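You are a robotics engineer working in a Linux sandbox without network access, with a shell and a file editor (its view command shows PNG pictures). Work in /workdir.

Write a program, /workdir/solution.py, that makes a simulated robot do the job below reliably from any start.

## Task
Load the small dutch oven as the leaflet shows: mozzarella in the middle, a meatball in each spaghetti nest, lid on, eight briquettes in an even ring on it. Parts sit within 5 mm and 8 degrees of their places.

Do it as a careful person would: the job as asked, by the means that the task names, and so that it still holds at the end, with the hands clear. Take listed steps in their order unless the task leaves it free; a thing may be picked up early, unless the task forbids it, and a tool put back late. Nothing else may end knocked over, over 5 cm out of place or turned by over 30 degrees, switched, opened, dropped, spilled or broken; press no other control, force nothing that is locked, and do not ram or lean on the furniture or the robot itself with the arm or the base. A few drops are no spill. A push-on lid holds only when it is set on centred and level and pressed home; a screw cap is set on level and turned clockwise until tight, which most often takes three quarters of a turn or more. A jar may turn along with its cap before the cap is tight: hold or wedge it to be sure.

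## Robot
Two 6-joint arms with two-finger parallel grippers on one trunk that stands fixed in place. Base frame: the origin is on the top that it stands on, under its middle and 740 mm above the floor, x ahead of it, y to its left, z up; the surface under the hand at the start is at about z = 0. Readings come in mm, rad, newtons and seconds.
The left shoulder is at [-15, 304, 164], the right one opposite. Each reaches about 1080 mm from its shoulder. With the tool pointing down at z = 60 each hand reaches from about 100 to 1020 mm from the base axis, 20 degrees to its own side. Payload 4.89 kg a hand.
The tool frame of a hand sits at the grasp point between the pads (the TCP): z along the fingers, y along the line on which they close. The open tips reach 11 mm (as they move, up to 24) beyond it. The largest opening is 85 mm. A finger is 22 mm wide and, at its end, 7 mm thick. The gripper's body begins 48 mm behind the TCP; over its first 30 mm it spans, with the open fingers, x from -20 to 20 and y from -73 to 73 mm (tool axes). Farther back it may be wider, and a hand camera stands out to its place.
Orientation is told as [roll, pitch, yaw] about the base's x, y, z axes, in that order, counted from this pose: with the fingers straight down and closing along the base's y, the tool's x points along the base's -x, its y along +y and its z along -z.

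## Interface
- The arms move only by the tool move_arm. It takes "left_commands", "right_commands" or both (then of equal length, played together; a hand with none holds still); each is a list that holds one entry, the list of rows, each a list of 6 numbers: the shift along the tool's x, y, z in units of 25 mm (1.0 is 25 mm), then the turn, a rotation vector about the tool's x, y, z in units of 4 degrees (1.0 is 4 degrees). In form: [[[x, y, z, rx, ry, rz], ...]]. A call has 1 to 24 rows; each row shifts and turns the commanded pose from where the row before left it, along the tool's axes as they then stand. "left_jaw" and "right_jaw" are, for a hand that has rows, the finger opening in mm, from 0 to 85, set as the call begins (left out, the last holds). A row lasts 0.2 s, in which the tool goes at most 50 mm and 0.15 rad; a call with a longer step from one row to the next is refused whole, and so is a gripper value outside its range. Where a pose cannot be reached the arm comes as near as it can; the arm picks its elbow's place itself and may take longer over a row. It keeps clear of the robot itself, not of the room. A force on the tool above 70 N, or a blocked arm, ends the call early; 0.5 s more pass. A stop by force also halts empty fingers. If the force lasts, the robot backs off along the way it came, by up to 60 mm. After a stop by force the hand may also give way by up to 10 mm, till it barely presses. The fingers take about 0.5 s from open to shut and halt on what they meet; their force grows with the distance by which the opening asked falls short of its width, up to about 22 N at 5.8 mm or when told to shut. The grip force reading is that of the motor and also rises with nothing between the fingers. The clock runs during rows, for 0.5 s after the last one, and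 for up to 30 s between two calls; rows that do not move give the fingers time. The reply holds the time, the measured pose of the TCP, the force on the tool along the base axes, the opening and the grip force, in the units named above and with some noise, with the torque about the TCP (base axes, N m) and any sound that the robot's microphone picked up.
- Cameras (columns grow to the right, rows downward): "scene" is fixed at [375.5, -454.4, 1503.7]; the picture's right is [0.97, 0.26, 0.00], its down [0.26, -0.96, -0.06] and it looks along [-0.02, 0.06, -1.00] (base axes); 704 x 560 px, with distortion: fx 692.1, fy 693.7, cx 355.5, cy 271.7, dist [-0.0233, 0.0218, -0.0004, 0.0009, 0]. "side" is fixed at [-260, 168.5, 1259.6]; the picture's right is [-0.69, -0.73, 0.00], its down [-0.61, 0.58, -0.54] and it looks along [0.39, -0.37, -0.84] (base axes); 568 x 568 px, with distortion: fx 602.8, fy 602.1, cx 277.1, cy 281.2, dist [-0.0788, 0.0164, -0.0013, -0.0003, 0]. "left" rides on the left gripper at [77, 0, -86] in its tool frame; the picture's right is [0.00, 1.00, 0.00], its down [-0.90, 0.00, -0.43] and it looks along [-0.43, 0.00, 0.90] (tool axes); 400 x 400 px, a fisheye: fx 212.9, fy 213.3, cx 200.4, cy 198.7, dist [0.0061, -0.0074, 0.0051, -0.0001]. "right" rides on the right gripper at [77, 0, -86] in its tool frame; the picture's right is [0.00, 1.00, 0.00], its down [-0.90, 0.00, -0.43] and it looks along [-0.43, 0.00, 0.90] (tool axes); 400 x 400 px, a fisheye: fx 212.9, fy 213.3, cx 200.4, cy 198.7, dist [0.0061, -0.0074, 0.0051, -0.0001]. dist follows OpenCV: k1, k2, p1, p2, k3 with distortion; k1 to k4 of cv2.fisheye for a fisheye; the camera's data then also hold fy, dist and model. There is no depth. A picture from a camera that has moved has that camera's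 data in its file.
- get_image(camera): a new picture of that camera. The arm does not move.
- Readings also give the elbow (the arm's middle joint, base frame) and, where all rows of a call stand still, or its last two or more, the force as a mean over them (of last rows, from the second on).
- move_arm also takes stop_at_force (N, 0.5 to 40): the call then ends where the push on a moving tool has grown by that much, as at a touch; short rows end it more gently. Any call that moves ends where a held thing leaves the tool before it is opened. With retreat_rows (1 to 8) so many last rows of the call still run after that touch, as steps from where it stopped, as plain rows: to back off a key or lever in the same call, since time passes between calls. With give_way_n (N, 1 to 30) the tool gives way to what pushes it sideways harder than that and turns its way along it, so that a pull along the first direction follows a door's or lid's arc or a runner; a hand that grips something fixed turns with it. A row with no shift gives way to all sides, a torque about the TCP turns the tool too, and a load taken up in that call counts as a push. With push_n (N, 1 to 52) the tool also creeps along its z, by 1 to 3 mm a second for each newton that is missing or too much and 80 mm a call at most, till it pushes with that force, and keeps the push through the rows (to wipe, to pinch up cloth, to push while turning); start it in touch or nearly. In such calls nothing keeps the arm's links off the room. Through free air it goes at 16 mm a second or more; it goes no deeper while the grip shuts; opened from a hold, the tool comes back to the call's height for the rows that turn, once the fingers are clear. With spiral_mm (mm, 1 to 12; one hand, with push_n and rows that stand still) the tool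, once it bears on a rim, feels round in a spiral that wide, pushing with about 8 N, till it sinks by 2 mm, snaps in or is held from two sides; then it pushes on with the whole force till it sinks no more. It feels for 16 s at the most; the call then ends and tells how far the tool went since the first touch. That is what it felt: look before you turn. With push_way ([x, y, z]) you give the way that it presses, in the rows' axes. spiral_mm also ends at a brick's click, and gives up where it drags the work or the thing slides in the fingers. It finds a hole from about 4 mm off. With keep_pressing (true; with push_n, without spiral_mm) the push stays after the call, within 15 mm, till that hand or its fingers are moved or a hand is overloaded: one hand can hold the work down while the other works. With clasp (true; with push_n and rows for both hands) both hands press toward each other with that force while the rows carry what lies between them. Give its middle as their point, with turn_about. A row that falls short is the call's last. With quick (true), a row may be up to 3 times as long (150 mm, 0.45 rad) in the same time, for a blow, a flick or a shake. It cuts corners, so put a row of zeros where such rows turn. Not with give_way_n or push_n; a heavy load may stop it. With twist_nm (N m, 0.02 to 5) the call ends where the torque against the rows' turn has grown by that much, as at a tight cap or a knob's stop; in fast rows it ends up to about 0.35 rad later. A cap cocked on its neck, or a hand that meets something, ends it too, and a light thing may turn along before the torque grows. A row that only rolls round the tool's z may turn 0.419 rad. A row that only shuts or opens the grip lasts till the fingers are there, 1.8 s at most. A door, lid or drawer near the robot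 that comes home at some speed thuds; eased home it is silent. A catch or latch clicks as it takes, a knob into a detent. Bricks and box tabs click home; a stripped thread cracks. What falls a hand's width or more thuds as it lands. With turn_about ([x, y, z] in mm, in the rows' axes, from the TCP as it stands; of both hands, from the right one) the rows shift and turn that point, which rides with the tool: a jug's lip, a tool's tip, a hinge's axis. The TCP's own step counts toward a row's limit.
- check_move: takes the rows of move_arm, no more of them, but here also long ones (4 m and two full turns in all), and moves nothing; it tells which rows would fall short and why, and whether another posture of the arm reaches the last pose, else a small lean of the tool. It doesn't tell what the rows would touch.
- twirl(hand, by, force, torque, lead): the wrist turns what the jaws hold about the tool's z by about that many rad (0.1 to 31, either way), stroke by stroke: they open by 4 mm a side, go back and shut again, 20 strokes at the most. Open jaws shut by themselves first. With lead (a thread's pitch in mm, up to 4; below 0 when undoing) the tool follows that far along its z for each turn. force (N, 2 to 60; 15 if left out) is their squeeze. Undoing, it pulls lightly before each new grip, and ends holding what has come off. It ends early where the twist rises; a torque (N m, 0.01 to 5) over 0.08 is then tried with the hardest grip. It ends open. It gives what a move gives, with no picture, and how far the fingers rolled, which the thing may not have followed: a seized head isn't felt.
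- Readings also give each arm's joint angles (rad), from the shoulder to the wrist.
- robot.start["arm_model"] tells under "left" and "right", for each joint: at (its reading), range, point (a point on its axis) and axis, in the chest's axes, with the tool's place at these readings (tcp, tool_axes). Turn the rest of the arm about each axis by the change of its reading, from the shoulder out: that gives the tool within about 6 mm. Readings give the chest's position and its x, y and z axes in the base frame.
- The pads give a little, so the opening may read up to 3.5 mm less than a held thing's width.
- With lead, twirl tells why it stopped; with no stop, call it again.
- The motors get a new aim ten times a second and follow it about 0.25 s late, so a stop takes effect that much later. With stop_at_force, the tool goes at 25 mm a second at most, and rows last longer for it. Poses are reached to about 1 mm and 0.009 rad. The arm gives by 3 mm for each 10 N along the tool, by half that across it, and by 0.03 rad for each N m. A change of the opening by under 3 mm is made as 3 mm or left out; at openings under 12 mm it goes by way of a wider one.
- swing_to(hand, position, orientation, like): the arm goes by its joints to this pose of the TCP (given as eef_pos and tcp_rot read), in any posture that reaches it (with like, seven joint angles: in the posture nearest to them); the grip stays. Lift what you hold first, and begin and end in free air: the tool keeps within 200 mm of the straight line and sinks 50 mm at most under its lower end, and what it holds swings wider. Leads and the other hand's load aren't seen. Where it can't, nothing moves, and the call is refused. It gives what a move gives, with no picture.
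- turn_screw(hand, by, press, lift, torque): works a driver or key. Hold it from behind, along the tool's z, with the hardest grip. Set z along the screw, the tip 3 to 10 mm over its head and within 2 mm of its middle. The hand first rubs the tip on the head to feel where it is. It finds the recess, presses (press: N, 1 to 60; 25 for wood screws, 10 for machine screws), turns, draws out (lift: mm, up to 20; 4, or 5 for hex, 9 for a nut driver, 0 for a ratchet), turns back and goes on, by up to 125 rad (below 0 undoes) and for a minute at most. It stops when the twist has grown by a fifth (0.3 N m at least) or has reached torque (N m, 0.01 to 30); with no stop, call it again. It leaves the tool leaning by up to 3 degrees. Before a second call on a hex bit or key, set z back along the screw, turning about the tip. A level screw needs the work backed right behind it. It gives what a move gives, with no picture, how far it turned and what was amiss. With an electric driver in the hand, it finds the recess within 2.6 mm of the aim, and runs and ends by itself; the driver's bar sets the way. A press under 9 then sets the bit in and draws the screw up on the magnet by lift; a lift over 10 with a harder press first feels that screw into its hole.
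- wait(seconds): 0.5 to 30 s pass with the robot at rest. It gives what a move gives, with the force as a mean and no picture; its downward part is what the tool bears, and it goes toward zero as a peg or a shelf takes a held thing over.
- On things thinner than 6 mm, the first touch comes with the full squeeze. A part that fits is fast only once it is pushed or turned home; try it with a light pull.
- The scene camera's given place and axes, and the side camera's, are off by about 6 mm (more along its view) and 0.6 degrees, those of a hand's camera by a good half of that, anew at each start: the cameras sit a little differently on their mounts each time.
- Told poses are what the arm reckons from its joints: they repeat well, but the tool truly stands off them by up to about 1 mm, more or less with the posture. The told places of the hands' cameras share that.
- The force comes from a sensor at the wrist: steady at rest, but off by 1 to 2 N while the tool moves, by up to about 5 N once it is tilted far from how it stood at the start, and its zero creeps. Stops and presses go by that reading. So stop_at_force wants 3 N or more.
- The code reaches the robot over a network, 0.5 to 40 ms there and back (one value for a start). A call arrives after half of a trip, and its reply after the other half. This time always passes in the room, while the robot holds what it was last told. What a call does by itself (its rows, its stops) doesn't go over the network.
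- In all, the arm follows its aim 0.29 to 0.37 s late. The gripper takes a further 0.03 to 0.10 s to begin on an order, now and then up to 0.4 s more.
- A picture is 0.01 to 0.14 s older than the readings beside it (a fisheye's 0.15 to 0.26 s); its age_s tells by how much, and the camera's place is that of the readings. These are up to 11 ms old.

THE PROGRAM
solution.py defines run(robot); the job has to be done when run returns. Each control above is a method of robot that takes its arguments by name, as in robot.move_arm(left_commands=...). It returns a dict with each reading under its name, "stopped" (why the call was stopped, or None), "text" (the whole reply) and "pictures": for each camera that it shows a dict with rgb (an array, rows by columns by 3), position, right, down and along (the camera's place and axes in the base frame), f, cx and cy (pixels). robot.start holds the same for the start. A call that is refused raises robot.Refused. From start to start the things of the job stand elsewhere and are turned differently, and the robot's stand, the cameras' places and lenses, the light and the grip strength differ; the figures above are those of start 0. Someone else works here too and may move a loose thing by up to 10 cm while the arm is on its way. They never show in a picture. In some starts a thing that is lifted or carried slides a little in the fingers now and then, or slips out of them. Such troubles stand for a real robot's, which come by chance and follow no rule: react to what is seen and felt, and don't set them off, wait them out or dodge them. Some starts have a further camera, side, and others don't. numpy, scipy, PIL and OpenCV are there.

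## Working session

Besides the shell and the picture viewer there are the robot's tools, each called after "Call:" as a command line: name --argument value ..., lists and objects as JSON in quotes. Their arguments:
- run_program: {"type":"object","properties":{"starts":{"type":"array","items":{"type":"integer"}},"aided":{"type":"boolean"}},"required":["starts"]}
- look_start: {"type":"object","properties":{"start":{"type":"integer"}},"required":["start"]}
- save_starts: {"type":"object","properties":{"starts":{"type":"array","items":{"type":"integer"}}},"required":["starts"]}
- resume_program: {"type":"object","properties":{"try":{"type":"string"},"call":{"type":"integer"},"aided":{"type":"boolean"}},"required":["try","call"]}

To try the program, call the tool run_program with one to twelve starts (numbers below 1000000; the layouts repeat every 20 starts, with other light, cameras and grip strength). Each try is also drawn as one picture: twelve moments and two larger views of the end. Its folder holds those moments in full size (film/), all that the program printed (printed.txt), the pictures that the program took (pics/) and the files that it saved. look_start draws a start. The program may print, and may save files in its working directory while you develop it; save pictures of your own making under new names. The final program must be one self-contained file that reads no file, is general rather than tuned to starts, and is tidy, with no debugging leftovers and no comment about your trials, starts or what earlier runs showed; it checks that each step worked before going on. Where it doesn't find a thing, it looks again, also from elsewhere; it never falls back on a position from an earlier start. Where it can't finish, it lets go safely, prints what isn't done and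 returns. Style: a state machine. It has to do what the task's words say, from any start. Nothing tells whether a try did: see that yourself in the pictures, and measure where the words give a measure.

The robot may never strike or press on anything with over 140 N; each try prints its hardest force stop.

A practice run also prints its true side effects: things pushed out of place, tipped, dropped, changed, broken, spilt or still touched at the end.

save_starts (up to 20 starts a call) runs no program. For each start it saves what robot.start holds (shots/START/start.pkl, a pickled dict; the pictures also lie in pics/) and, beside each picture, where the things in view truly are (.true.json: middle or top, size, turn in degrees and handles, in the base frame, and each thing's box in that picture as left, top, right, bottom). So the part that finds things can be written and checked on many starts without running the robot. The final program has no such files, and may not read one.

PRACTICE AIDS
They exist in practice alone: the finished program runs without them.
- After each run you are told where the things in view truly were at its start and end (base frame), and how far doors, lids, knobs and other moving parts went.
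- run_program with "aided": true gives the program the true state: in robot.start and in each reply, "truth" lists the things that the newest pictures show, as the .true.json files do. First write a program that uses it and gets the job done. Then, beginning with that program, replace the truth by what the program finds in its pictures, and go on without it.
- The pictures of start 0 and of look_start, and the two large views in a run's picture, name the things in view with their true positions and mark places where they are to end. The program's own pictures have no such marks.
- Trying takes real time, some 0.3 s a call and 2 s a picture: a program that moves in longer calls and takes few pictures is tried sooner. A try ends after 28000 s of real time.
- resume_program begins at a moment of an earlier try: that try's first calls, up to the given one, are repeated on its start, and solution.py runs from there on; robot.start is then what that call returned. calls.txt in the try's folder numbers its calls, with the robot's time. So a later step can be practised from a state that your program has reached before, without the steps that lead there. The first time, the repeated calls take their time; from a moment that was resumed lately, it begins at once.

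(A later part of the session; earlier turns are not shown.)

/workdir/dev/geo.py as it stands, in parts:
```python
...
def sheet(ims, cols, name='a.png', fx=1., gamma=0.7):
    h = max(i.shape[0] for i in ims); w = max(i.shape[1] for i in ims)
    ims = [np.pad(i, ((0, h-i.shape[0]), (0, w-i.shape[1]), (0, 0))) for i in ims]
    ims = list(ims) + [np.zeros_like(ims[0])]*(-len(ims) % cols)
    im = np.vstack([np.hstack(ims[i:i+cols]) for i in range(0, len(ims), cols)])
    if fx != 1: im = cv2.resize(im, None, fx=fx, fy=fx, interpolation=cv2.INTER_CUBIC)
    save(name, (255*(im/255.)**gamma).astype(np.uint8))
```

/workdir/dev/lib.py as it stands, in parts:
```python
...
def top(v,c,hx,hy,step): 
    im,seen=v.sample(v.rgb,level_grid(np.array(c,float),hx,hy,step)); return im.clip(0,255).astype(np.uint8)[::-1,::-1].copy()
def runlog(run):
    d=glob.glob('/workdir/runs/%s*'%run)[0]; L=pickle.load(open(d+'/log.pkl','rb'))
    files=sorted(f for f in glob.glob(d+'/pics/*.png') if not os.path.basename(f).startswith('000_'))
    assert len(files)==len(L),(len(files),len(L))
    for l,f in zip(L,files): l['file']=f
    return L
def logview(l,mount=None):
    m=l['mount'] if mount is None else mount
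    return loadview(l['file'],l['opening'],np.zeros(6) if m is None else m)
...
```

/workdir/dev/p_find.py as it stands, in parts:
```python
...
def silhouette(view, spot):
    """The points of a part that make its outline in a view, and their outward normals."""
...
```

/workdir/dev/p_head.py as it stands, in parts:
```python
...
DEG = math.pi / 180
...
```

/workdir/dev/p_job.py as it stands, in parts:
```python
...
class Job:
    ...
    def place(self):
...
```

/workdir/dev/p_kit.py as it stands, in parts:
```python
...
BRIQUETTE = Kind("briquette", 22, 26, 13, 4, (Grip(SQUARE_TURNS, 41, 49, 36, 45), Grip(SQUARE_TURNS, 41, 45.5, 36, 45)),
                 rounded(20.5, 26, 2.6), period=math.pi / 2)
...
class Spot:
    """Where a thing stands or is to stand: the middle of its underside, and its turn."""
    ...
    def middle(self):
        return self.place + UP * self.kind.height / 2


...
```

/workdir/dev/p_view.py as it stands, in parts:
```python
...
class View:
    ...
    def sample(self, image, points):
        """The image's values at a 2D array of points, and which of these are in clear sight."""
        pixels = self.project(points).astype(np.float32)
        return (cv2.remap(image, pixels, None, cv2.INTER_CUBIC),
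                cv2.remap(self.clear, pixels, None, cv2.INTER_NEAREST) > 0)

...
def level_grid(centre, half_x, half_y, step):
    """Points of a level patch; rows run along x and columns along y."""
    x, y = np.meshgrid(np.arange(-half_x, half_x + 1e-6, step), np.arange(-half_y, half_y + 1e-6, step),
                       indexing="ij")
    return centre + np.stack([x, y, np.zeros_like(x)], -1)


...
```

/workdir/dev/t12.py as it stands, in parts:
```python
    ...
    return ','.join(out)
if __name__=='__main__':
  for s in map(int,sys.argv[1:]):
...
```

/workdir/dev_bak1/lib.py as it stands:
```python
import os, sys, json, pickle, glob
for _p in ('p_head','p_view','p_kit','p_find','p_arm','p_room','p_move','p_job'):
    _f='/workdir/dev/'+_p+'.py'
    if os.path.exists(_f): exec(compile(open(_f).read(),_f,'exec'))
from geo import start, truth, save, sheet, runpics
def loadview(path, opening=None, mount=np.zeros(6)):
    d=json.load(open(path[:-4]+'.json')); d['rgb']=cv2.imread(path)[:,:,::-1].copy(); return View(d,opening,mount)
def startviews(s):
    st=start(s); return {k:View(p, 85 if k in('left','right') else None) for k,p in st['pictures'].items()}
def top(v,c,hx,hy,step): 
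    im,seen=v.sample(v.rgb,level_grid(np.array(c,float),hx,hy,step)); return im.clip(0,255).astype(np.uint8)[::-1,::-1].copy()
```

```bash
cd /workdir && ls runs/012_start13 runs/012_start13/film; ls pics | head -50; cat dev/geo.py; python - <<'E'
import json
d=json.load(open('/workdir/start0/pics/000_scene.json')); print(d)
import glob
print(glob.glob('/workdir/shots/13/*'), glob.glob('/workdir/shots/13/pics/*'))
t=json.load(open(glob.glob('/workdir/shots/13/pics/*scene.true.json')[0]))
for x in (t if isinstance(t,list) else t.get('things',t)): print(x)
E
```

```text
runs/012_start13:
calls.txt
film
film.png
log.pkl
pics
printed.txt
solution.py
trace.txt

runs/012_start13/film:
00_0s.png
01_42s.png
02_90s.png
03_134s.png
04_189s.png
05_265s.png
06_333s.png
07_469s.png
08_648s.png
09_802s.png
10_940s.png
11_1048s.png
a.png
b.png
leaf9.png
sheet0.png
sheet1.png
sheet2.png
sheet3.png
import json, pickle, numpy as np, cv2
from scipy.spatial.transform import Rotation as Rot
R0 = np.diag([-1., 1., -1.])
def rpy2R(rpy): return Rot.from_euler('xyz', rpy).as_matrix() @ R0
class Cam:
    def __init__(s, d, rgb=None):
        s.p = np.array(d['position'], float)
        R = np.array([d['right'], d['down'], d['along']], float).T
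        u, _, vt = np.linalg.svd(R); s.R = u @ vt
        s.f = np.array([d['f'], d.get('fy', d['f'])]); s.c = np.array([d['cx'], d['cy']])
        s.k = np.array(d.get('dist', [0]*5), float); s.fish = d.get('model') == 'fisheye'
        s.rgb = d.get('rgb', rgb); s.d = d
    def proj(s, P):
        P = np.asarray(P, float); q = (P - s.p) @ s.R
        if s.fish:
            r = np.hypot(q[..., 0], q[..., 1]) + 1e-9; t = np.arctan2(r, q[..., 2]); t2 = t*t
            td = t*(1 + t2*(s.k[0] + t2*(s.k[1] + t2*(s.k[2] + t2*s.k[3]))))
            xy = q[..., :2]*(td/r)[..., None]
        else:
            x = q[..., 0]/q[..., 2]; y = q[..., 1]/q[..., 2]; r2 = x*x+y*y
            k1, k2, p1, p2, k3 = s.k; g = 1 + r2*(k1 + r2*(k2 + r2*k3))
            xy = np.stack([x*g + 2*p1*x*y + p2*(r2+2*x*x), y*g + p1*(r2+2*y*y) + 2*p2*x*y], -1)
        return xy*s.f + s.c
    def ray(s, uv):
        xy = (np.asarray(uv, float) - s.c)/s.f
        if s.fish:
            td = np.linalg.norm(xy, axis=-1) + 1e-12; t = td.copy()
            for _ in range(8):
                t2 = t*t; t = td/(1 + t2*(s.k[0] + t2*(s.k[1] + t2*(s.k[2] + t2*s.k[3]))))
            q = np.concatenate([xy*(np.sin(t)/td)[..., None], np.cos(t)[..., None]], -1)
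        else:
            x, y = xy[..., 0].copy(), xy[..., 1].copy(); k1, k2, p1, p2, k3 = s.k
            for _ in range(8):
                r2 = x*x+y*y; g = 1 + r2*(k1 + r2*(k2 + r2*k3))
                x, y = (xy[..., 0] - 2*p1*x*y - p2*(r2+2*x*x))/g, (xy[..., 1] - p1*(r2+2*y*y) - 2*p2*x*y)/g
            q = np.stack([x, y, np.ones_like(x)], -1); q /= np.linalg.norm(q, axis=-1, keepdims=True)
        return q @ s.R.T
    def onz(s, uv, z):
        d = s.ray(uv); return s.p + d*((z - s.p[2])/d[..., 2])[..., None]
def loadpic(path):
    return Cam(json.load(open(path[:-4] + '.json')), cv2.imread(path)[:, :, ::-1].copy())
def start(s): return pickle.load(open(f'/workdir/shots/{s}/start.pkl', 'rb'))
def truth(s):
    import glob
    T = {}
    for f in glob.glob(f'/workdir/shots/{s}/pics/*.true.json'):
        for t in json.load(open(f))['things']: T[(t['name'], tuple(t['centre']))] = t
    return list(T.values())
def tri(obs):
    A = np.zeros((3, 3)); b = np.zeros(3)
    for c, uv in obs:
        d = c.ray(np.array(uv, float)); M = np.eye(3) - np.outer(d, d); A += M; b += M @ c.p
    return np.linalg.solve(A, b)
def topview(c, x0, x1, y0, y1, z, res):
    X, Y = np.meshgrid(np.arange(x1, x0, -res), np.arange(y1, y0, -res), indexing='ij')
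    uv = c.proj(np.stack([X, Y, np.full_like(X, z, dtype=float)], -1)).astype(np.float32)
    return cv2.remap(c.rgb, uv[..., 0], uv[..., 1], cv2.INTER_CUBIC)
def save(name, im): cv2.imwrite('/workdir/pics/' + name, np.ascontiguousarray(im[:, :, ::-1]) if im.ndim == 3 else im)
def runpics(run, cam='right'):
    import glob
    return sorted(glob.glob(f'/workdir/runs/{run}*/pics/*_{cam}.png'))
def sheet(ims, cols, name='a.png', fx=1., gamma=0.7):
    h = max(i.shape[0] for i in ims); w = max(i.shape[1] for i in ims)
    ims = [np.pad(i, ((0, h-i.shape[0]), (0, w-i.shape[1]), (0, 0))) for i in ims]
    ims = list(ims) + [np.zeros_like(ims[0])]*(-len(ims) % cols)
    im = np.vstack([np.hstack(ims[i:i+cols]) for i in range(0, len(ims), cols)])
    if fx != 1: im = cv2.resize(im, None, fx=fx, fy=fx, interpolation=cv2.INTER_CUBIC)
    save(name, (255*(im/255.)**gamma).astype(np.uint8))
{'position': [375.5, -454.4, 1503.7], 'right': [0.9667, 0.256, 0.0], 'down': [0.2555, -0.9649, -0.0614], 'along': [-0.0157, 0.0594, -0.9981], 'f': 692.1, 'cx': 355.5, 'cy': 271.7, 'fy': 693.7, 'dist': [-0.0233, 0.0218, -0.0004, 0.0009, 0], 'model': 'radial', 'age_s': 0.093}
['/workdir/shots/13/start.pkl', '/workdir/shots/13/pics'] ['/workdir/shots/13/pics/000_scene.png', '/workdir/shots/13/pics/000_left.json', '/workdir/shots/13/pics/000_left.png', '/workdir/shots/13/pics/000_side.true.json', '/workdir/shots/13/pics/000_scene.json', '/workdir/shots/13/pics/000_scene.true.json', '/workdir/shots/13/pics/000_right.true.json', '/workdir/shots/13/pics/000_right.png', '/workdir/shots/13/pics/000_left.true.json', '/workdir/shots/13/pics/000_side.json', '/workdir/shots/13/pics/000_right.json', '/workdir/shots/13/pics/000_side.png']
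{'name': 'small oven lid', 'centre': [347.0, -392.0, 26.0], 'size': [214.0, 214.0, 51.0], 'yaw': 15.0, 'tilt': 0, 'foot_top_z': [0.0, 51.0], 'handles': [[347.0, -392.0, 45.0]], 'box': [482, 281, 580, 377]}
{'name': 'mozzarella piece', 'centre': [175.0, 284.0, 15.0], 'size': [36.0, 36.0, 22.0], 'yaw': 80.0, 'tilt': 0, 'foot_top_z': [4.0, 26.0], 'box': [211, 340, 219, 356]}
{'name': 'spaghetti nest', 'centre': [243.0, 263.0, 17.0], 'size': [54.0, 54.0, 26.0], 'yaw': -100.0, 'tilt': 0, 'foot_top_z': [4.0, 30.0], 'box': [214, 308, 239, 333]}
{'name': 'frozen meatball', 'centre': [164.0, 225.0, 18.0], 'size': [28.0, 30.0, 27.0], 'yaw': -100.0, 'tilt': 0, 'foot_top_z': [4.0, 31.0], 'box': [228, 351, 242, 366]}
{'name': 'spaghetti nest', 'centre': [228.0, 183.0, 17.0], 'size': [54.0, 54.0, 26.0], 'yaw': -30.0, 'tilt': 0, 'foot_top_z': [4.0, 30.0], 'box': [248, 321, 273, 346]}
{'name': 'frozen meatball', 'centre': [154.0, 166.0, 18.0], 'size': [28.0, 30.0, 27.0], 'yaw': 0.0, 'tilt': 0, 'foot_top_z': [4.0, 31.0], 'box': [253, 362, 268, 376]}
{'name': 'spaghetti nest', 'centre': [213.0, 102.0, 17.0], 'size': [54.0, 54.0, 26.0], 'yaw': 40.0, 'tilt': 0, 'foot_top_z': [4.0, 30.0], 'box': [283, 335, 308, 359]}
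{'name': 'frozen meatball', 'centre': [143.0, 107.0, 18.0], 'size': [28.0, 30.0, 27.0], 'yaw': 100.0, 'tilt': 0, 'foot_top_z': [4.0, 31.0], 'box': [279, 372, 294, 387]}
{'name': 'quick-light briquette', 'centre': [463.0, 310.0, 17.0], 'size': [41.0, 41.0, 26.0], 'yaw': -97.0, 'tilt': 0, 'foot_top_z': [4.0, 30.0], 'box': [221, 215, 242, 235]}
{'name': 'quick-light briquette', 'centre': [454.0, 242.0, 17.0], 'size': [41.0, 41.0, 26.0], 'yaw': -93.0, 'tilt': 0, 'foot_top_z': [4.0, 30.0], 'box': [248, 224, 268, 243]}
{'name': 'quick-light briquette', 'centre': [444.0, 175.0, 17.0], 'size': [41.0, 41.0, 26.0], 'yaw': -100.0, 'tilt': 0, 'foot_top_z': [4.0, 30.0], 'box': [275, 232, 296, 252]}
{'name': 'quick-light briquette', 'centre': [434.0, 108.0, 17.0], 'size': [41.0, 41.0, 26.0], 'yaw': -103.0, 'tilt': 0, 'foot_top_z': [4.0, 30.0], 'box': [304, 241, 324, 261]}
{'name': 'quick-light briquette', 'centre': [531.0, 300.0, 17.0], 'size': [41.0, 41.0, 26.0], 'yaw': -105.0, 'tilt': 0, 'foot_top_z': [4.0, 30.0], 'box': [232, 189, 252, 209]}
{'name': 'quick-light briquette', 'centre': [521.0, 233.0, 17.0], 'size': [41.0, 41.0, 26.0], 'yaw': -104.0, 'tilt': 0, 'foot_top_z': [4.0, 30.0], 'box': [259, 197, 280, 217]}
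{'name': 'quick-light briquette', 'centre': [511.0, 166.0, 17.0], 'size': [41.0, 41.0, 26.0], 'yaw': -99.0, 'tilt': 0, 'foot_top_z': [4.0, 30.0], 'box': [286, 206, 307, 225]}
{'name': 'quick-light briquette', 'centre': [502.0, 98.0, 17.0], 'size': [41.0, 41.0, 26.0], 'yaw': -105.0, 'tilt': 0, 'foot_top_z': [4.0, 30.0], 'box': [314, 215, 334, 234]}
```

```bash
cd /workdir && cut -c1-170 runs/012_start13/trace.txt | head -150
```

```text
SURVEY t=0 call=0 right 
MEASURE t=0 call=0 right 
    pic 0 call 5 right [ 375.8 -100.3  307.3] [-0.1 12.9]
    pic 1 call 8 right [283.2 -59.1 158.4] [134.9  12.8]
    pic 2 call 11 right [275.3  -2.  217.1] [150.2  13.1]
    pic 3 call 14 right [ 285.3 -130.6  218.7] [135.2  13.2]
   known {'lid': 1, 'mozz': 1, 'nest': 3, 'meat': 3, 'briq': 7}
   known {'lid': 1, 'mozz': 1, 'nest': 3, 'meat': 3, 'briq': 7}
   known {'lid': 1, 'mozz': 1, 'nest': 3, 'meat': 3, 'briq': 7}
   known {'lid': 1, 'mozz': 1, 'nest': 3, 'meat': 3, 'briq': 7}
   measured oven [324.4 -99.8   0. ] 0.2 mount [-3.31, -4.48, 0.75, -0.85, 0.51, -0.05]
INSPECT t=15 call=14 right 
    pic 4 call 18 right [ 309.9 -153.1  146.3] [-105.3   13.2]
   oven [324.1 -99.7   0. ] 0.2 done 0 cpu 0.4
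APPROACH t=32 call=18 right mozzarella
MEASURE t=37 call=20 left mozzarella
    pic 5 call 24 left [ 378.  -100.3  309.7] [-0.1 13. ]
    pic 6 call 28 left [262.2 -90.2 158. ] [165.  13.]
    pic 7 call 31 left [271.  -15.9 217.1] [165.  13.]
    pic 8 call 35 left [ 379.7 -155.   217.6] [15.  12.9]
   known {'lid': 1, 'mozz': 1, 'nest': 3, 'meat': 3, 'briq': 7}
   known {'lid': 1, 'mozz': 1, 'nest': 3, 'meat': 3, 'briq': 7}
   known {'lid': 1, 'mozz': 1, 'nest': 3, 'meat': 3, 'briq': 7}
   known {'lid': 1, 'mozz': 1, 'nest': 3, 'meat': 3, 'briq': 7}
   measured oven [ 324.8 -100.3    0. ] 0.3 mount [2.36, 0.66, 4.09, 0.05, 0.56, 0.14]
INSPECT t=62 call=35 left mozzarella
    pic 9 call 38 left [ 324.7 -157.   146.5] [-89.9  13. ]
   oven [ 325.4 -100.8    0. ] 0.3 done 0 cpu 0.4
APPROACH t=74 call=38 left mozzarella
    pic 10 call 41 left [203.8 233.   93.3] [-59.9  12.9]
   thing [176.5 282.8   4. ] q0.98 err [ 1.5 -1.2 -0. ]
PICK t=78 call=41 left mozzarella
      42 jaw 46.0 [203.9 232.9  93.3] F [ 0.3 -0.8  0.1] w 46.5 g 0.1  
    pic 11 call 45 left [179.5 277.3  70.5] [-60.3  21.1]
      46 rows 5 [179.  278.1  55.3] F [-0.2 -1.1  1.2] w 46.5 g 0.0  
      47 rows 10 [179.6 278.1  33.4] F [-0.1 -0.6  0.5] w 46.5 g 0.0  
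      48 jaw 34.5 [179.6 278.1  33.4] F [ 0.3 -0.7  0.9] w 35.3 g 2.1  
   thing [176.6 283.1   1.2] q0.98 err [ 1.6 -0.9 -2.8]
PLACE t=90 call=49 left mozzarella
    pic 12 call 52 left [ 325.  -107.6  159.6] [-74.8  21.3]
   in hand [ 1.5 -0.2 -1.8] tilt 0 
      53 rows 18 [ 326.9 -107.    78.2] F [-0.2 -1.1  0.3] w 35.3 g 2.2  
      54 rows 15 [ 326.5 -106.1   65.3] F [ 0.5 -1.1  0.7] w 35.3 g 1.9  
      55 jaw 42.0 [ 326.5 -106.2   65.3] F [ 0.3 -1.1  1.1] w 42.0 g 0.2  
INSPECT t=109 call=57 left mozzarella
    pic 13 call 60 left [ 339.6 -154.9  146.9] [-75.   13.1]
   oven [ 325.4 -100.7    0. ] 0.3 done 1 cpu 0.4
      mozz off goal [-0.8  0.9  0. ]  q1.00 err [-0.5 -0.8  0.4] 
APPROACH t=111 call=60 left nest
    pic 14 call 63 left [241.8  53.4  96.3] [-60.2  12.9]
   thing [212.6 101.5   4. ] q1.00 err [-0.4 -0.5 -0. ]
PICK t=114 call=63 left nest
      64 jaw 63.0 [241.8  53.4  96.4] F [ 0.8 -1.1  0.2] w 63.3 g 0.1  
    pic 15 call 67 left [212.5 101.3  70.3] [-60.    0.1]
      68 rows 4 [212.2 101.9  55.8] F [0.3 0.2 0.4] w 63.3 g 0.1  
      69 rows 10 [213.2 101.2  34.7] F [-0.1 -0.6  0.5] w 63.3 g 0.1  
      70 jaw 49.5 [213.2 101.2  35. ] F [ 0.2 -0.8  1.7] w 51.1 g 5.2  
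   thing [212.7 101.6   2.3] q1.00 err [-0.3 -0.4 -1.7]
PLACE t=125 call=71 left nest
    pic 16 call 74 left [ 378.5 -100.7  159.7] [ 0.6 -0.1]
   in hand [ 0.5 -0.3 -0.9] tilt 0 
      75 rows 18 [ 376.9 -100.4   76.4] F [ 0.  -0.2  0.2] w 51.1 g 5.3  
      76 rows 13 [ 378.  -100.4   65. ] F [-0.3 -0.6  0.6] w 51.1 g 4.3  
      77 jaw 59.0 [ 378.  -100.4   64.9] F [-0.3 -0.7  1.2] w 58.8 g 0.1  
INSPECT t=143 call=79 left nest
    pic 17 call 82 left [ 381.1 -100.7  147.8] [ 0.1 12.8]
   oven [ 325.2 -100.4    0. ] 0.3 done 2 cpu 0.4
      mozz off goal [-0.5  0.6  0. ]  q1.00 err [-0.3 -0.8  0.4] 
      nest off goal [-2.1 -0.7  0. ]  q1.00 err [-1.6 -0.9  0.4] 
APPROACH t=145 call=82 left nest
    pic 18 call 85 left [274.6 208.8  95.5] [30.1 13. ]
   thing [227.5 182.4   4. ] q1.00 err [-0.5 -0.6 -0. ]
PICK t=149 call=85 left nest
      86 jaw 63.0 [274.7 208.7  95.5] F [ 0.1 -0.5  0.2] w 63.3 g 0.1  
    pic 19 call 89 left [228.5 182.1  71.1] [-15.1   7.1]
      90 rows 5 [229.6 181.8  55.9] F [-0.2 -1.   0.9] w 63.3 g 0.1  
      91 rows 10 [229.2 181.6  34.5] F [-0.3 -0.8  0.3] w 63.3 g 0.1  
      92 jaw 49.5 [229.2 181.5  34.8] F [-0.5 -0.9  2. ] w 50.4 g 3.0  
   thing [227.6 182.4   2.5] q1.00 err [-0.4 -0.6 -1.5]
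PLACE t=161 call=93 left nest
      95 rows 17 [246.3 158.6 134.5] F [-0.4 -0.3  0.6] w 49.3 g 0.1 stopped in row 6 (left hand): the held thing left the tool; the comman 
   SNAG stopped in row 6 (left hand): the held thing left the tool; the commanded pose is now the measured one
RECOVER t=162 call=95 left nest
      97 jaw 57.3 [246.3 158.7 134.2] F [-0.5  0.1  0.4] w 57.0 g 0.1  
    pic 20 call 102 left [301.1 144.6 228.3] [-15.2  13.2]
   known {'lid': 1, 'briq': 8, 'nest': 3, 'mozz': 1, 'meat': 3}
INSPECT t=170 call=102 left nest
    pic 21 call 105 left [ 373.2 -129.1  147.6] [-29.7  12.7]
   oven [ 325.3 -100.5    0. ] 0.3 done 2 cpu 0.4
      mozz off goal [-0.6  0.8  0. ]  q1.00 err [-0.3 -0.7  0.4] 
      nest off goal [-1.8 -0.5  0. ]  q0.97 err [-1.3 -0.7  0.4] 
APPROACH t=174 call=105 left nest
    pic 22 call 108 left [199.9 129.8  97. ] [-120.4   12.9]
   thing [225.9 177.6   4. ] q1.00 err [-0.1 -0.4 -0. ]
PICK t=179 call=108 left nest
      109 jaw 63.0 [199.9 129.9  97. ] F [ 0.1 -1.1  0.3] w 63.3 g 0.0  
    pic 23 call 112 left [226.1 176.   70.2] [-75.    7.1]
      113 rows 5 [226.2 175.8  55. ] F [ 0.1 -1.   0.7] w 63.3 g 0.0  
      114 rows 10 [226.1 176.   33.1] F [ 0.2 -0.3  0.9] w 63.3 g 0.0  
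      115 jaw 49.5 [226.2 176.   33.5] F [ 0.4 -0.6  1.1] w 50.8 g 3.2  
   thing [225.9 177.6   1.6] q1.00 err [-0.1 -0.4 -2.4]
PLACE t=191 call=116 left nest
    pic 24 call 119 left [300.5 -57.2 159. ] [-59.6   7.4]
   in hand [ 0.3 -0.7 -2.4] tilt 1 
MEASURE t=195 call=119 left nest
    pic 25 call 122 left [ 353.4 -148.4  267.9] [-59.7  12.8]
   in hand [-0.2  0.1 -2.4] tilt 6 
      124 rows 22 [ 324.8 -104.2  233. ] F [ 0.2 -0.7  0.5] w 49.3 g 0.0 stopped in row 9 (left hand): the held thing left the tool; the comman 
   SNAG stopped in row 9 (left hand): the held thing left the tool; the commanded pose is now the measured one
   measured oven [ 324.7 -100.5    0. ] 0.3 mount [2.36, 0.66, 4.09, 0.05, 0.56, 0.14]
RECOVER t=200 call=124 left nest
      126 jaw 57.3 [ 324.9 -104.1  232.9] F [-0.4 -0.4  0.4] w 57.0 g 0.0  
    pic 26 call 131 left [338.8 -50.7 229.4] [75.2 12.9]
   known {'lid': 1, 'briq': 8, 'nest': 3, 'meat': 3, 'mozz': 1}
INSPECT t=209 call=131 left nest
    pic 27 call 135 left [270.9 -86.1 146.9] [165.   12.8]
   oven [ 324.8 -100.6    0. ] 0.3 done 1 cpu 0.5
      mozz off goal [11.7 18.   0. ]  q1.00 err [-0.5 -0.5  0.4] 
      nest off goal [19.   2.4  0. ]  q0.98 err [0.9 1.4 0.4] TILT180 
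      nest off goal [-1.4 -0.4 -0. ]  q0.85 err [-1.3 -0.6  0.4] 
APPROACH t=220 call=135 left nest
    pic 28 call 138 left [ 269.  -115.5  125.4] [150.   12.9]
   thing [ 317.6 -144.5   33.4] q1.00 err [0.6 0.5 0.4] TILT180
PICK t=223 call=138 left nest
      139 jaw 63.0 [ 269.  -115.5  125.5] F [-0.1 -0.1 -0.1] w 63.3 g 0.0  
    pic 29 call 142 left [ 318.5 -143.   100.3] [-105.    -7.2]
      143 rows 4 [ 318.5 -143.2   87.1] F [-0.2 -0.1  0.1] w 63.3 g 0.0  
      144 rows 10 [ 316.8 -143.    65.1] F [-0.3 -0.2  0.4] w 63.3 g 0.0  
      145 jaw 49.5 [ 316.7 -142.9   66. ] F [ 0.  -0.2  2. ] w 50.8 g 3.9  
   thing [ 317.6 -144.5   33.6] q1.00 err [0.6 0.5 0.6] TILT180
PLACE t=238 call=146 left nest
    pic 30 call 150 left [226.9 175.4  67. ] [104.9  -6.9]
   in hand [ 0.3 -0.4  1.5] tilt 180 
      151 rows 6 [225.8 176.   45.1] F [-0.1 -0.3  0.2] w 50.4 g 2.1  
      152 rows 14 [226.  176.   36.7] F [ 0.5 -0.5  0.3] w 50.4 g 3.1 stopped in row 10 (left hand): the force on the tool changed by as muc 
      153 jaw 59.0 [226.  176.   36.6] F [ 0.1 -0.4  0.5] w 59.1 g 0.1  
INSPECT t=256 call=155 left nest
    pic 31 call 158 left [326.2 -45.7 147.1] [90.3 12.9]
   oven [ 324.9 -100.2    0. ] 0.3 done 1 cpu 0.5
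      mozz off goal [11.6 17.7  0. ]  q0.98 err [-0.5 -0.5  0.4] 
      nest off goal [-1.2 -0.7 -0. ]  q0.93 err [-1.  -0.6  0.4] 
APPROACH t=259 call=158 left mozzarella
    pic 32 call 161 left [ 364.4 -130.3  123.6] [-60.1  13. ]
   thing [336.9 -82.1  33.4] q1.00 err [-0.1 -0.1  0.4]
PICK t=265 call=161 left mozzarella
      162 jaw 46.0 [ 364.4 -130.3  123.6] F [ 0.  -0.9  0.5] w 45.8 g 0.2  
    pic 33 call 165 left [336.6 -81.5 101.3] [-29.8  -0.1]
      166 rows 5 [336.8 -82.4  84.2] F [-0.1 -0.5  0.2] w 45.8 g 0.1  
      167 rows 10 [336.9 -82.3  63.3] F [-0.3 -0.1  0.7] w 45.8 g 0.2  
      168 jaw 34.5 [336.9 -82.3  63.4] F [-0.6 -0.1  1.2] w 35.3 g 1.5  
```

```bash
cd /workdir && for r in 011_start13 012_start13 012_start17 012_start0 012_start5 012_start9 012_start1; do echo == $r; grep -E "jaw (49.5|25.0|34.5|36.0|0.0|20.0) |left the tool|in hand|SNAG" runs/$r/trace.txt | sed -E 's/ +/ /g; s/F \[[^]]*\]//; s/stopped in row.*left the tool.*/LEFT/' | cut -c1-110 | grep -v "SNAG LEFT" | awk '{printf "%s | ", $0; if (NR%2==0) print ""}'; echo; done | cut -c1-200 | head -170
```

```text
== 011_start13
 SNAG the oven has moved between two looks |  SNAG the oven has moved between two looks | 
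 SNAG the oven doesn't show |  SNAG the oven has moved between two looks | 
 SNAG the oven has moved between two looks |  SNAG the oven has moved between two looks | 
 SNAG the oven has moved between two looks |  SNAG the oven doesn't show | 
 SNAG the oven has moved between two looks |  SNAG the oven has moved between two looks | 
 SNAG the oven has moved between two looks |  SNAG the oven doesn't show | 
 SNAG the oven doesn't show |  SNAG the oven has moved between two looks | 
 SNAG the oven has moved between two looks |  SNAG the oven has moved between two looks | 
 SNAG the oven has moved between two looks |  255 jaw 34.5 [178.5 277.8 33.6]  w 35.3 g 1.8  | 
 277 jaw 49.5 [212. 101.8 33.7]  w 51.1 g 5.0  |  299 jaw 49.5 [229.2 182.7 33.1]  w 50.8 g 2.6  | 
 302 rows 17 [290. 55.4 147.6]  w 50.0 g 0.0 LEFT |  327 jaw 49.5 [282.5 106.2 29.1]  w 51.4 g 4.5  | 
 349 jaw 49.5 [298. -59.4 62.2]  w 50.8 g 3.4  |  371 jaw 49.5 [244.7 261.3 32.3]  w 51.1 g 5.5  | 
 393 jaw 25.0 [143.9 104.8 36.4]  w 30.1 g 13.4  |  415 jaw 25.0 [155.8 160.8 36.4]  w 28.7 g 9.8  | 
 437 jaw 25.0 [166. 217.3 36.2]  w 29.7 g 12.7  |  460 jaw 0.0 [ 347.1 -391.8 53.2]  w 13.6 g 32.8  | 
 481 jaw 0.0 [324.1 -89.4 157.3]  w 14.0 g 32.6  |  SNAG stopped in row 17 (right hand): the arm was blocked; the commanded pose is now the measured one | 
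 SNAG the lid met something above its place |  512 jaw 0.0 [ 342.8 -392.5 53.3]  w 13.6 g 33.2  | 
 SNAG the lid met something above its place |  SNAG the lid met something above its place | 
 SNAG the lid met something above its place |  SNAG the lid met something above its place | 
 557 jaw 0.0 [ 346.4 -391.3 53.8]  w 14.0 g 32.7  |  SNAG the lid met something above its place | 
 SNAG the lid met something above its place |  590 jaw 0.0 [ 352.8 -389.3 54.6]  w 14.0 g 32.4  | 
 SNAG the lid met something above its place |  SNAG the lid met something above its place | 
 SNAG the lid met something above its place |  SNAG the lid met something above its place | 
 SNAG the lid met something above its place |  SNAG there is no free way for the left arm | 

== 012_start13
 48 jaw 34.5 [179.6 278.1 33.4]  w 35.3 g 2.1  |  in hand [ 1.5 -0.2 -1.8] tilt 0  | 
 70 jaw 49.5 [213.2 101.2 35. ]  w 51.1 g 5.2  |  in hand [ 0.5 -0.3 -0.9] tilt 0  | 
 92 jaw 49.5 [229.2 181.5 34.8]  w 50.4 g 3.0  |  95 rows 17 [246.3 158.6 134.5]  w 49.3 g 0.1 LEFT | 
 115 jaw 49.5 [226.2 176. 33.5]  w 50.8 g 3.2  |  in hand [ 0.3 -0.7 -2.4] tilt 1  | 
 in hand [-0.2 0.1 -2.4] tilt 6  |  124 rows 22 [ 324.8 -104.2 233. ]  w 49.3 g 0.0 LEFT | 
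 145 jaw 49.5 [ 316.7 -142.9 66. ]  w 50.8 g 3.9  |  in hand [ 0.3 -0.4 1.5] tilt 180  | 
 168 jaw 34.5 [336.9 -82.3 63.4]  w 35.3 g 1.5  |  in hand [-0.1 0.4 -3. ] tilt 0  | 
 190 jaw 49.5 [226.1 175.1 31.8]  w 50.0 g 1.1 LEFT |  207 jaw 49.5 [244.7 260.8 31.9]  w 51.4 g 3.6  | 
 210 rows 21 [244.6 260.6 123. ]  w 50.0 g 0.2 LEFT |  230 jaw 49.5 [235.4 258.2 31.6]  w 50.8 g 2.8  | 
 in hand [ 0.4 0.2 -3.4] tilt 0  |  256 jaw 49.5 [224.2 172.6 33.7]  w 51.1 g 5.1  | 
 in hand [-2.1 -0.1 -1. ] tilt 180  |  279 jaw 25.0 [145.3 105. 36.2]  w 29.0 g 13.2  | 
 in hand [-1. -0. -2.2] tilt 1  |  301 jaw 25.0 [153.7 161.3 35.9]  w 29.0 g 11.0  | 
 in hand [ 0.6 0.5 -2.6] tilt 1  |  325 jaw 25.0 [163.2 216.7 33. ]  w 29.7 g 13.4  | 
 326 rows 5 [163.1 216.8 68.1]  w 24.8 g 0.1 LEFT |  348 jaw 25.0 [144.1 226.4 33.2]  w 30.1 g 15.1  | 
 in hand [ 3.6 0.3 -5.2] tilt 113  |  371 jaw 0.0 [ 346.5 -391.4 54.1]  w 13.6 g 32.8  | 
 394 jaw 0.0 [324.5 -98.3 152.4]  w 13.6 g 33.0  |  416 jaw 0.0 [ 344.5 -391.5 53.4]  w 14.0 g 32.8  | 
 SNAG the lid isn't where it was |  453 jaw 36.0 [434.1 106.5 35.3]  w 40.9 g 19.3  | 
 in hand [-1.5 0.1 0.1] tilt 1 yaw 1 |  in hand [-1.2 0.1 0.1] tilt 13 yaw 0 | 
 in hand [-1.6 -0.3 -0.1] tilt 13 yaw -0 |  in hand [-0.9 -0.1 -0.4] tilt 1 yaw 1 | 
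 485 jaw 36.0 [501.9 98.3 33.3]  w 40.9 g 18.6  |  in hand [ 0.1 0.2 -2.9] tilt 1 yaw -1 | 
 507 jaw 36.0 [442.9 176.1 33.8]  w 40.9 g 19.2  |  in hand [-0.4 0.1 -2.5] tilt 1 yaw -0 | 
 530 jaw 36.0 [511.2 166. 33.1]  w 40.9 g 19.4  |  in hand [ 0.5 0.6 -2.3] tilt 0 yaw -1 | 
 552 jaw 36.0 [452.4 243.7 33.7]  w 40.9 g 18.7  |  in hand [-1.1 -0.2 -1.7] tilt 1 yaw -0 | 
 575 jaw 36.0 [521.1 233.1 32.7]  w 40.9 g 19.1  |  in hand [-0.4 0. -3. ] tilt 1 yaw -0 | 
 597 jaw 36.0 [461.2 309. 35.6]  w 41.3 g 19.1  |  in hand [-0.4 -0.2 1.5] tilt 1 yaw -0 | 
 619 jaw 36.0 [528.3 299.2 34.3]  w 40.9 g 19.0  |  in hand [-0.4 0.3 -1.7] tilt 2 yaw 0 | 

== 012_start17
 32 jaw 34.5 [ 157.8 -131.4 33.8]  w 35.2 g 1.5  |  in hand [ 2.8 0.2 -2.8] tilt 1  | 
 54 jaw 49.5 [ 229.5 -217.2 33.9]  w 50.8 g 2.3  |  55 rows 5 [ 229.3 -217.4 68.6]  w 50.0 g 0.1 LEFT | 
 76 jaw 49.5 [ 230.6 -216.5 34.6]  w 50.5 g 1.9 LEFT |  93 jaw 49.5 [ 224.5 -136.1 34.3]  w 50.5 g 2.9  | 
 in hand [ 0.9 -0.3 -1.3] tilt 0  |  115 jaw 49.5 [ 235.8 -296.8 31. ]  w 51.5 g 6.1  | 
 in hand [ 2.5 0.1 -3. ] tilt 1  |  139 jaw 49.5 [ 230.7 -215.7 32.7]  w 52.0 g 7.2  | 
 in hand [ 1.2 0.4 -1.7] tilt 1  |  162 jaw 25.0 [ 159.6 -187.3 37.5]  w 29.2 g 9.2  | 
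 in hand [ 1.4 -0.2 -0.7] tilt 2  |  184 jaw 25.0 [ 163.1 -244.9 37.2]  w 29.5 g 12.1  | 
 in hand [0.8 0.3 0.2] tilt 0  |  206 jaw 25.0 [ 168.9 -302.8 35.4]  w 28.8 g 9.8  | 
 in hand [ 2.4 -0.1 0.5] tilt 0  |  228 jaw 0.0 [ 188.3 -797.9 53.4]  w 14.0 g 30.8  | 
 SNAG the lid isn't where it was |  267 jaw 0.0 [ 328.1 -492.7 149.3]  w 14.0 g 30.5  | 
 294 jaw 0.0 [ 210.7 -805.6 52.6]  w 14.0 g 30.7  |  297 rows 23 [ 210.7 -805. 159.3]  w 0.0 g 24.7 LEFT | 
 317 jaw 0.0 [ 209.6 -805.2 51.8]  w 14.0 g 30.7  |  340 jaw 36.0 [ 468.8 -302.6 34.7]  w 41.2 g 17.7  | 
 in hand [ 2.7 0.1 -0.7] tilt 1 yaw 1 |  in hand [ 2.5 -0.4 -0.4] tilt 6 yaw 0 | 
 in hand [ 1.9 0.1 -0.2] tilt 6 yaw 1 |  in hand [ 2.1 0.5 -0.7] tilt 2 yaw 0 | 
 373 jaw 36.0 [ 443.1 -170.1 34.6]  w 40.8 g 18.6  |  in hand [-0.5 0.3 -1. ] tilt 1 yaw -0 | 
 397 jaw 36.0 [ 535.3 -288.7 33.9]  w 40.8 g 17.6  |  in hand [ 0.7 0.2 -0.7] tilt 1 yaw 0 | 
 SNAG there is no free way for the right arm |  SNAG there is no free way for the right arm | 
 SNAG there is no free way for the right arm |  SNAG there is no free way for the right arm | 
 SNAG there is no free way for the right arm |  SNAG the briquette isn't where it was | 
 SNAG the briquette isn't where it was |  SNAG there is no free way for the left arm | 
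 SNAG the briquette isn't where it was |  SNAG there is no free way for the left arm | 
 SNAG the briquette isn't where it was |  SNAG there is no free way for the left arm | 
 SNAG the briquette isn't where it was | 
== 012_start0
 28 jaw 34.5 [239.7 -7.6 36.6]  w 35.2 g 2.9  |  in hand [-2.5 0.2 -0.5] tilt 1  | 
 51 jaw 49.5 [ 230.8 -193.6 31.5]  w 51.2 g 4.8  |  in hand [-0.7 0.3 -3.9] tilt 1  | 
 73 jaw 49.5 [ 265. -119.2 33.4]  w 50.9 g 3.0  |  in hand [ 0.6 -0.2 -2.4] tilt 0  | 
 SNAG the nest isn't where it was |  109 jaw 49.5 [ 302.1 -358.2 65.1]  w 51.5 g 5.9  | 
 in hand [ 0.4 -0.2 1. ] tilt 0  |  131 jaw 49.5 [297.1 -40.2 31.3]  w 52.0 g 5.2  | 
 in hand [ 2.4 -0. -3.8] tilt 0  |  154 jaw 25.0 [ 165.7 -167.1 41.5]  w 28.0 g 8.2  | 
 in hand [-2.1 0.3 3.4] tilt 1  |  176 jaw 25.0 [ 189.6 -116.5 41.1]  w 30.4 g 13.4  | 
 in hand [-2.4 0.1 2.2] tilt 0  |  198 jaw 25.0 [218.9 -59. 37.8]  w 29.1 g 12.3  | 
 in hand [-0. 0.3 -0.8] tilt 2  |  215 jaw 0.0 [ 302.2 -621.4 137.7]  w 0.0 g 17.9  | 
 SNAG the lid isn't where it was |  246 jaw 0.0 [ 339.7 -655.7 48.4]  w 52.0 g 22.1  | 
 SNAG the lid isn't where it was |  SNAG the lid isn't where it was | 
 SNAG the lid isn't where it was |  SNAG there is no free way for the right arm | 
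 SNAG the lid isn't where it was |  SNAG there is no free way for the right arm | 

== 012_start5
 47 jaw 34.5 [227.6 404.6 32.5]  w 35.2 g 1.7  |  in hand [ 1.4 -0.7 -2.4] tilt 1  | 
 70 jaw 49.5 [251.4 221.2 32.7]  w 51.6 g 4.8  |  in hand [ 2.1 -0.4 -2.3] tilt 0  | 
 92 jaw 49.5 [272. 300.5 30.9]  w 52.0 g 5.2  |  in hand [ 2.1 -0.3 -3.9] tilt 1  | 
 in hand [ 2.1 -0.3 -3.5] tilt 1  |  in hand [ 1.5 0.6 -3.7] tilt 2  | 
 in hand [ 1.2 -0.3 -3.4] tilt 1  |  123 jaw 49.5 [291.3 382. 30.4]  w 52.4 g 4.6  | 
 in hand [ 2.8 -0. -4. ] tilt 1  |  146 jaw 25.0 [181.6 226.8 37.4]  w 30.0 g 11.6  | 
 in hand [ 2.2 -1. -1.4] tilt 2  |  168 jaw 25.0 [196.4 282.4 35.9]  w 28.8 g 9.2  | 
 in hand [ 1.3 -0.3 -1.1] tilt 0  |  190 jaw 25.0 [213.3 340.7 34.8]  w 30.0 g 11.4  | 
 in hand [ 0.7 -0.4 -1.1] tilt 1  |  215 jaw 0.0 [ 267.7 -315. 52. ]  w 13.9 g 19.5  | 
 SNAG the lid isn't where it was |  SNAG the lid isn't where it was | 
 SNAG the lid isn't where it was |  SNAG the lid isn't where it was | 
 SNAG the lid isn't where it was |  SNAG the lid isn't where it was | 
 SNAG the lid isn't where it was | 
== 012_start9
 SNAG the mozzarella isn't where it was |  69 jaw 34.5 [114.6 112.3 34.8]  w 35.3 g 1.9  | 
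 in hand [ 0.4 0.6 -2.3] tilt 1  |  91 jaw 49.5 [232.1 -29.4 33.6]  w 51.2 g 7.5  | 
 in hand [ 1.7 -0.3 -1.5] tilt 0  |  113 jaw 49.5 [206.9 45.5 32.3]  w 50.4 g 3.5  | 
 in hand [ 1.7 -0.3 -2.3] tilt 0  |  135 jaw 49.5 [183.5 123. 33.5]  w 51.5 g 7.6  | 
 in hand [ 0.7 0.1 -1.7] tilt 0  |  158 jaw 25.0 [167.5 -61.5 36.6]  w 29.7 g 19.2  | 
 in hand [ 0.8 0.4 -2. ] tilt 0  |  181 jaw 25.0 [149.2 1.4 38.7]  w 30.0 g 22.7  | 
 in hand [-0.7 -0.6 0.7] tilt 0  |  205 jaw 25.0 [136.8 57.4 39.1]  w 28.0 g 11.4  | 
 in hand [-1.3 0.1 1.9] tilt 0  |  SNAG there is no free way for the left arm | 
 236 jaw 0.0 [ 314. -491. 120.]  w 0.0 g 31.4  |  247 jaw 0.0 [ 342.7 -450.2 138.2]  w 0.0 g 30.7  | 
 264 jaw 0.0 [ 333.4 -508. 47.7]  w 52.1 g 39.0  |  SNAG there is no free way for the right arm | 
 SNAG there is no free way for the left arm |  SNAG there is no free way for the left arm | 
 SNAG there is no free way for the right arm |  SNAG there is no free way for the right arm | 
 SNAG there is no free way for the left arm | 
== 012_start1
 31 jaw 20.0 [196.3 142.6 34.4]  w 30.3 g 28.0  |  SNAG the fingers missed the mozzarella | 
 67 jaw 20.0 [196.2 140.2 36.7]  w 30.9 g 28.0  |  SNAG the fingers missed the mozzarella | 
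 85 jaw 20.0 [198.8 144.5 34.3]  w 30.3 g 27.7  |  SNAG the fingers missed the mozzarella | 
 107 jaw 20.0 [196.8 144.7 29.3]  w 29.1 g 24.6  |  SNAG the fingers missed the mozzarella | 
 SNAG the mozzarella isn't where it was |  SNAG there is no free way for the left arm | 
 SNAG there is no free way for the left arm |  SNAG there is no free way for the left arm | 
 SNAG there is no free way for the left arm |  SNAG there is no free way for the left arm | 
 SNAG there is no free way for the left arm |  SNAG there is no free way for the left arm | 
 SNAG there is no free way for the left arm |  SNAG there is no free way for the left arm | 
 SNAG there is no free way for the left arm |  SNAG there is no free way for the left arm | 
 SNAG there is no free way for the left arm |  SNAG there is no free way for the left arm | 
 SNAG there is no free way for the left arm |  SNAG there is no free way for the left arm | 
 SNAG there is no free way for the left arm |  SNAG there is no free way for the left arm | 
 SNAG there is no free way for the left arm |  SNAG there is no free way for the left arm | 
 SNAG there is no free way for the left arm |  SNAG there is no free way for the left arm | 
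 SNAG there is no free way for the left arm |  SNAG there is no free way for the left arm | 
 SNAG there is no free way for the left arm |  SNAG there is no free way for the left arm | 
 SNAG there is no free way for the left arm | 
```

```bash
cd /workdir/dev && cat > t30.py <<'E'
from lib import *
ims=[]
for run in ('012_start13','012_start17'):
    L=runlog(run)
    for i,l in enumerate(L):
        b=[t for t in l['truth'] or [] if 'briq' in t['name'] and 115<t['centre'][2]<130]
        if b and l['state']=='inspect': print(run,i,l['state'],len(b),l['pose'].round(1)); ims.append((run,i,l))
sel=[ims[k] for k in (0,4,7,10)]
sheet([top(logview(l),[*l['oven'][0][:2],123],115,115,0.5) for r,i,l in sel],2,gamma=0.6)
E
python t30.py | head -30
```

```text
012_start13 88 inspect 1 [ 2.748e+02 -7.210e+01  2.243e+02  2.600e+00  2.000e-01]
012_start13 92 inspect 2 [ 3.092e+02 -1.542e+02  2.238e+02 -1.800e+00  2.000e-01]
012_start13 96 inspect 3 [ 3.793e+02 -1.004e+02  2.236e+02 -0.000e+00  2.000e-01]
012_start13 100 inspect 4 [ 3.705e+02 -7.240e+01  2.236e+02  5.000e-01  2.000e-01]
012_start13 104 inspect 5 [ 3.515e+02 -5.290e+01  2.234e+02  1.000e+00  2.000e-01]
012_start13 108 inspect 6 [ 3.763e+02 -1.137e+02  2.240e+02 -3.000e-01  2.000e-01]
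012_start13 112 inspect 7 [ 3.232e+02 -1.556e+02  2.237e+02 -1.600e+00  2.000e-01]
012_start13 116 inspect 8 [ 3.505e+02 -1.482e+02  2.239e+02 -1.100e+00  2.000e-01]
012_start17 67 inspect 1 [ 311.2 -527.4  233.5   -2.1    0. ]
012_start17 71 inspect 2 [ 3.248e+02 -4.470e+02  2.239e+02  1.600e+00  2.000e-01]
012_start17 75 inspect 3 [ 3.787e+02 -5.158e+02  2.239e+02 -3.000e-01  2.000e-01]
012_start17 77 inspect 3 [ 3.264e+02 -4.457e+02  2.247e+02  1.600e+00  2.000e-01]
012_start17 79 inspect 3 [ 3.249e+02 -5.571e+02  2.237e+02 -1.600e+00  2.000e-01]
012_start17 81 inspect 3 [ 3.654e+02 -4.625e+02  2.244e+02  8.000e-01  2.000e-01]
012_start17 83 inspect 3 [ 305.  -521.4  231.7   -2.4   -0. ]
012_start17 85 inspect 3 [ 3.659e+02 -5.421e+02  2.234e+02 -8.000e-01  2.000e-01]
012_start17 90 inspect 3 [ 3.437e+02 -4.242e+02  2.102e+02  1.300e+00  4.000e-01]
012_start17 93 inspect 3 [ 3.087e+02 -4.464e+02  2.232e+02  1.800e+00  2.000e-01]
012_start17 96 inspect 3 [ 3.249e+02 -5.004e+02  2.370e+02 -3.100e+00 -2.000e-01]
012_start17 98 inspect 3 [ 3.636e+02 -4.345e+02  2.099e+02  1.000e+00  4.000e-01]
012_start17 101 inspect 3 [ 3.783e+02 -4.854e+02  2.239e+02  3.000e-01  2.000e-01]
012_start17 103 inspect 3 [ 3.469e+02 -4.256e+02  2.105e+02  1.300e+00  4.000e-01]
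012_start17 106 inspect 3 [ 392.2 -431.4  191.4    0.8    0.6]
012_start17 109 inspect 3 [ 3.106e+02 -4.452e+02  2.241e+02  1.800e+00  2.000e-01]
012_start17 111 inspect 3 [ 3.448e+02 -4.257e+02  2.088e+02  1.300e+00  4.000e-01]
012_start17 114 inspect 3 [ 3.385e+02 -5.536e+02  2.235e+02 -1.300e+00  2.000e-01]
012_start17 117 inspect 3 [ 311.9 -526.9  232.9   -2.1    0. ]
```

View /workdir/pics/a.png

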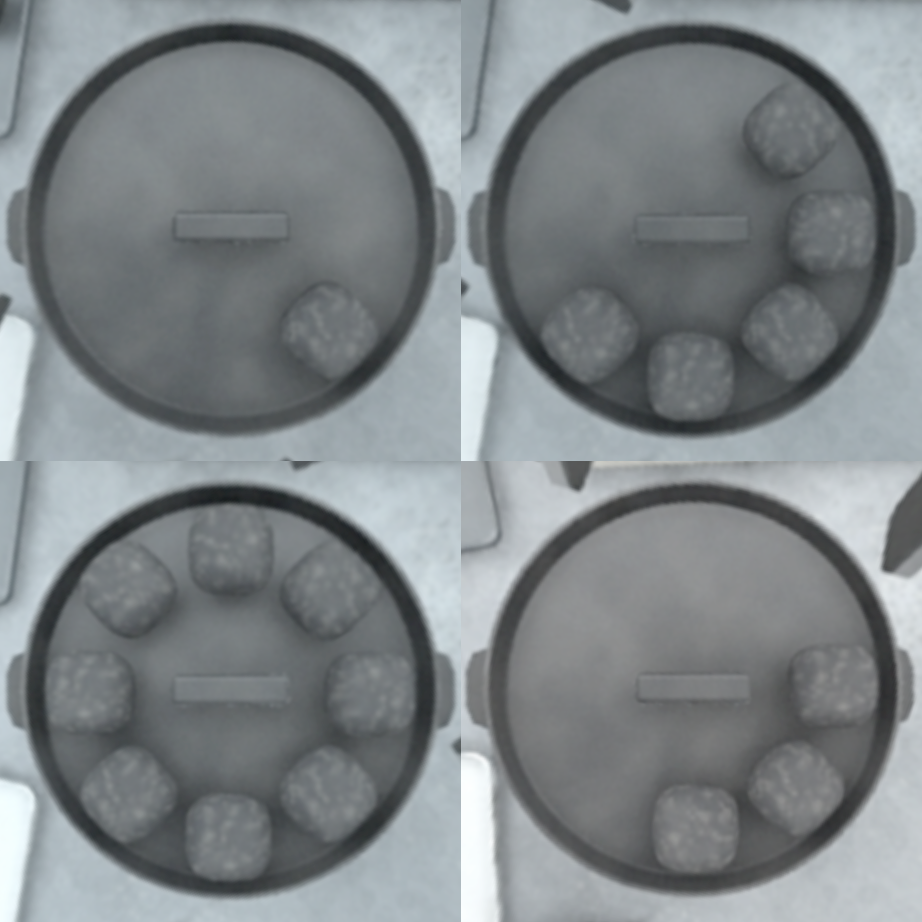

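```bash
cd /workdir/dev && cat > t30.py <<'E'
from lib import *
np.set_printoptions(precision=1, suppress=True, linewidth=200)
def patch(v,spot,half=36,step=0.25,overlay=True,gain=None):
    g=level_grid(spot.middle,half,half,step)
    im,seen=v.sample(v.shade,g)
    lo,hi=np.percentile(im,[8,97]); im=((im-lo)/(hi-lo)*230+10).clip(0,255).astype(np.uint8)
    im=cv2.cvtColor(im,cv2.COLOR_GRAY2RGB)
    if overlay:
        pts,_=silhouette(v,spot); pts=v.place+(pts-v.place)*((spot.middle[2]-v.place[2])/(pts[:,2]-v.place[2]))[:,None]
        for p in pts[::2]: 
            r,c=((p-spot.middle)[:2]+half)/step; cv2.circle(im,(int(round(c)),int(round(r))),1,(255,0,0),-1)
    return im[::-1,::-1].copy()
if __name__=='__main__':
  ims=[]
  for run,i in (('012_start13',116),('012_start17',75)):
    l=runlog(run)[i]; v=logview(l)
    for t in l['truth']:
        if 'briq' in t['name'] and 115<t['centre'][2]<130:
            s=Spot(np.array([*t['centre'][:2],110.2]),t['yaw']*DEG,BRIQUETTE); ims.append(patch(v,s))
  sheet(ims,4,gamma=1)
E
python t30.py
```

```text
(no output)
```

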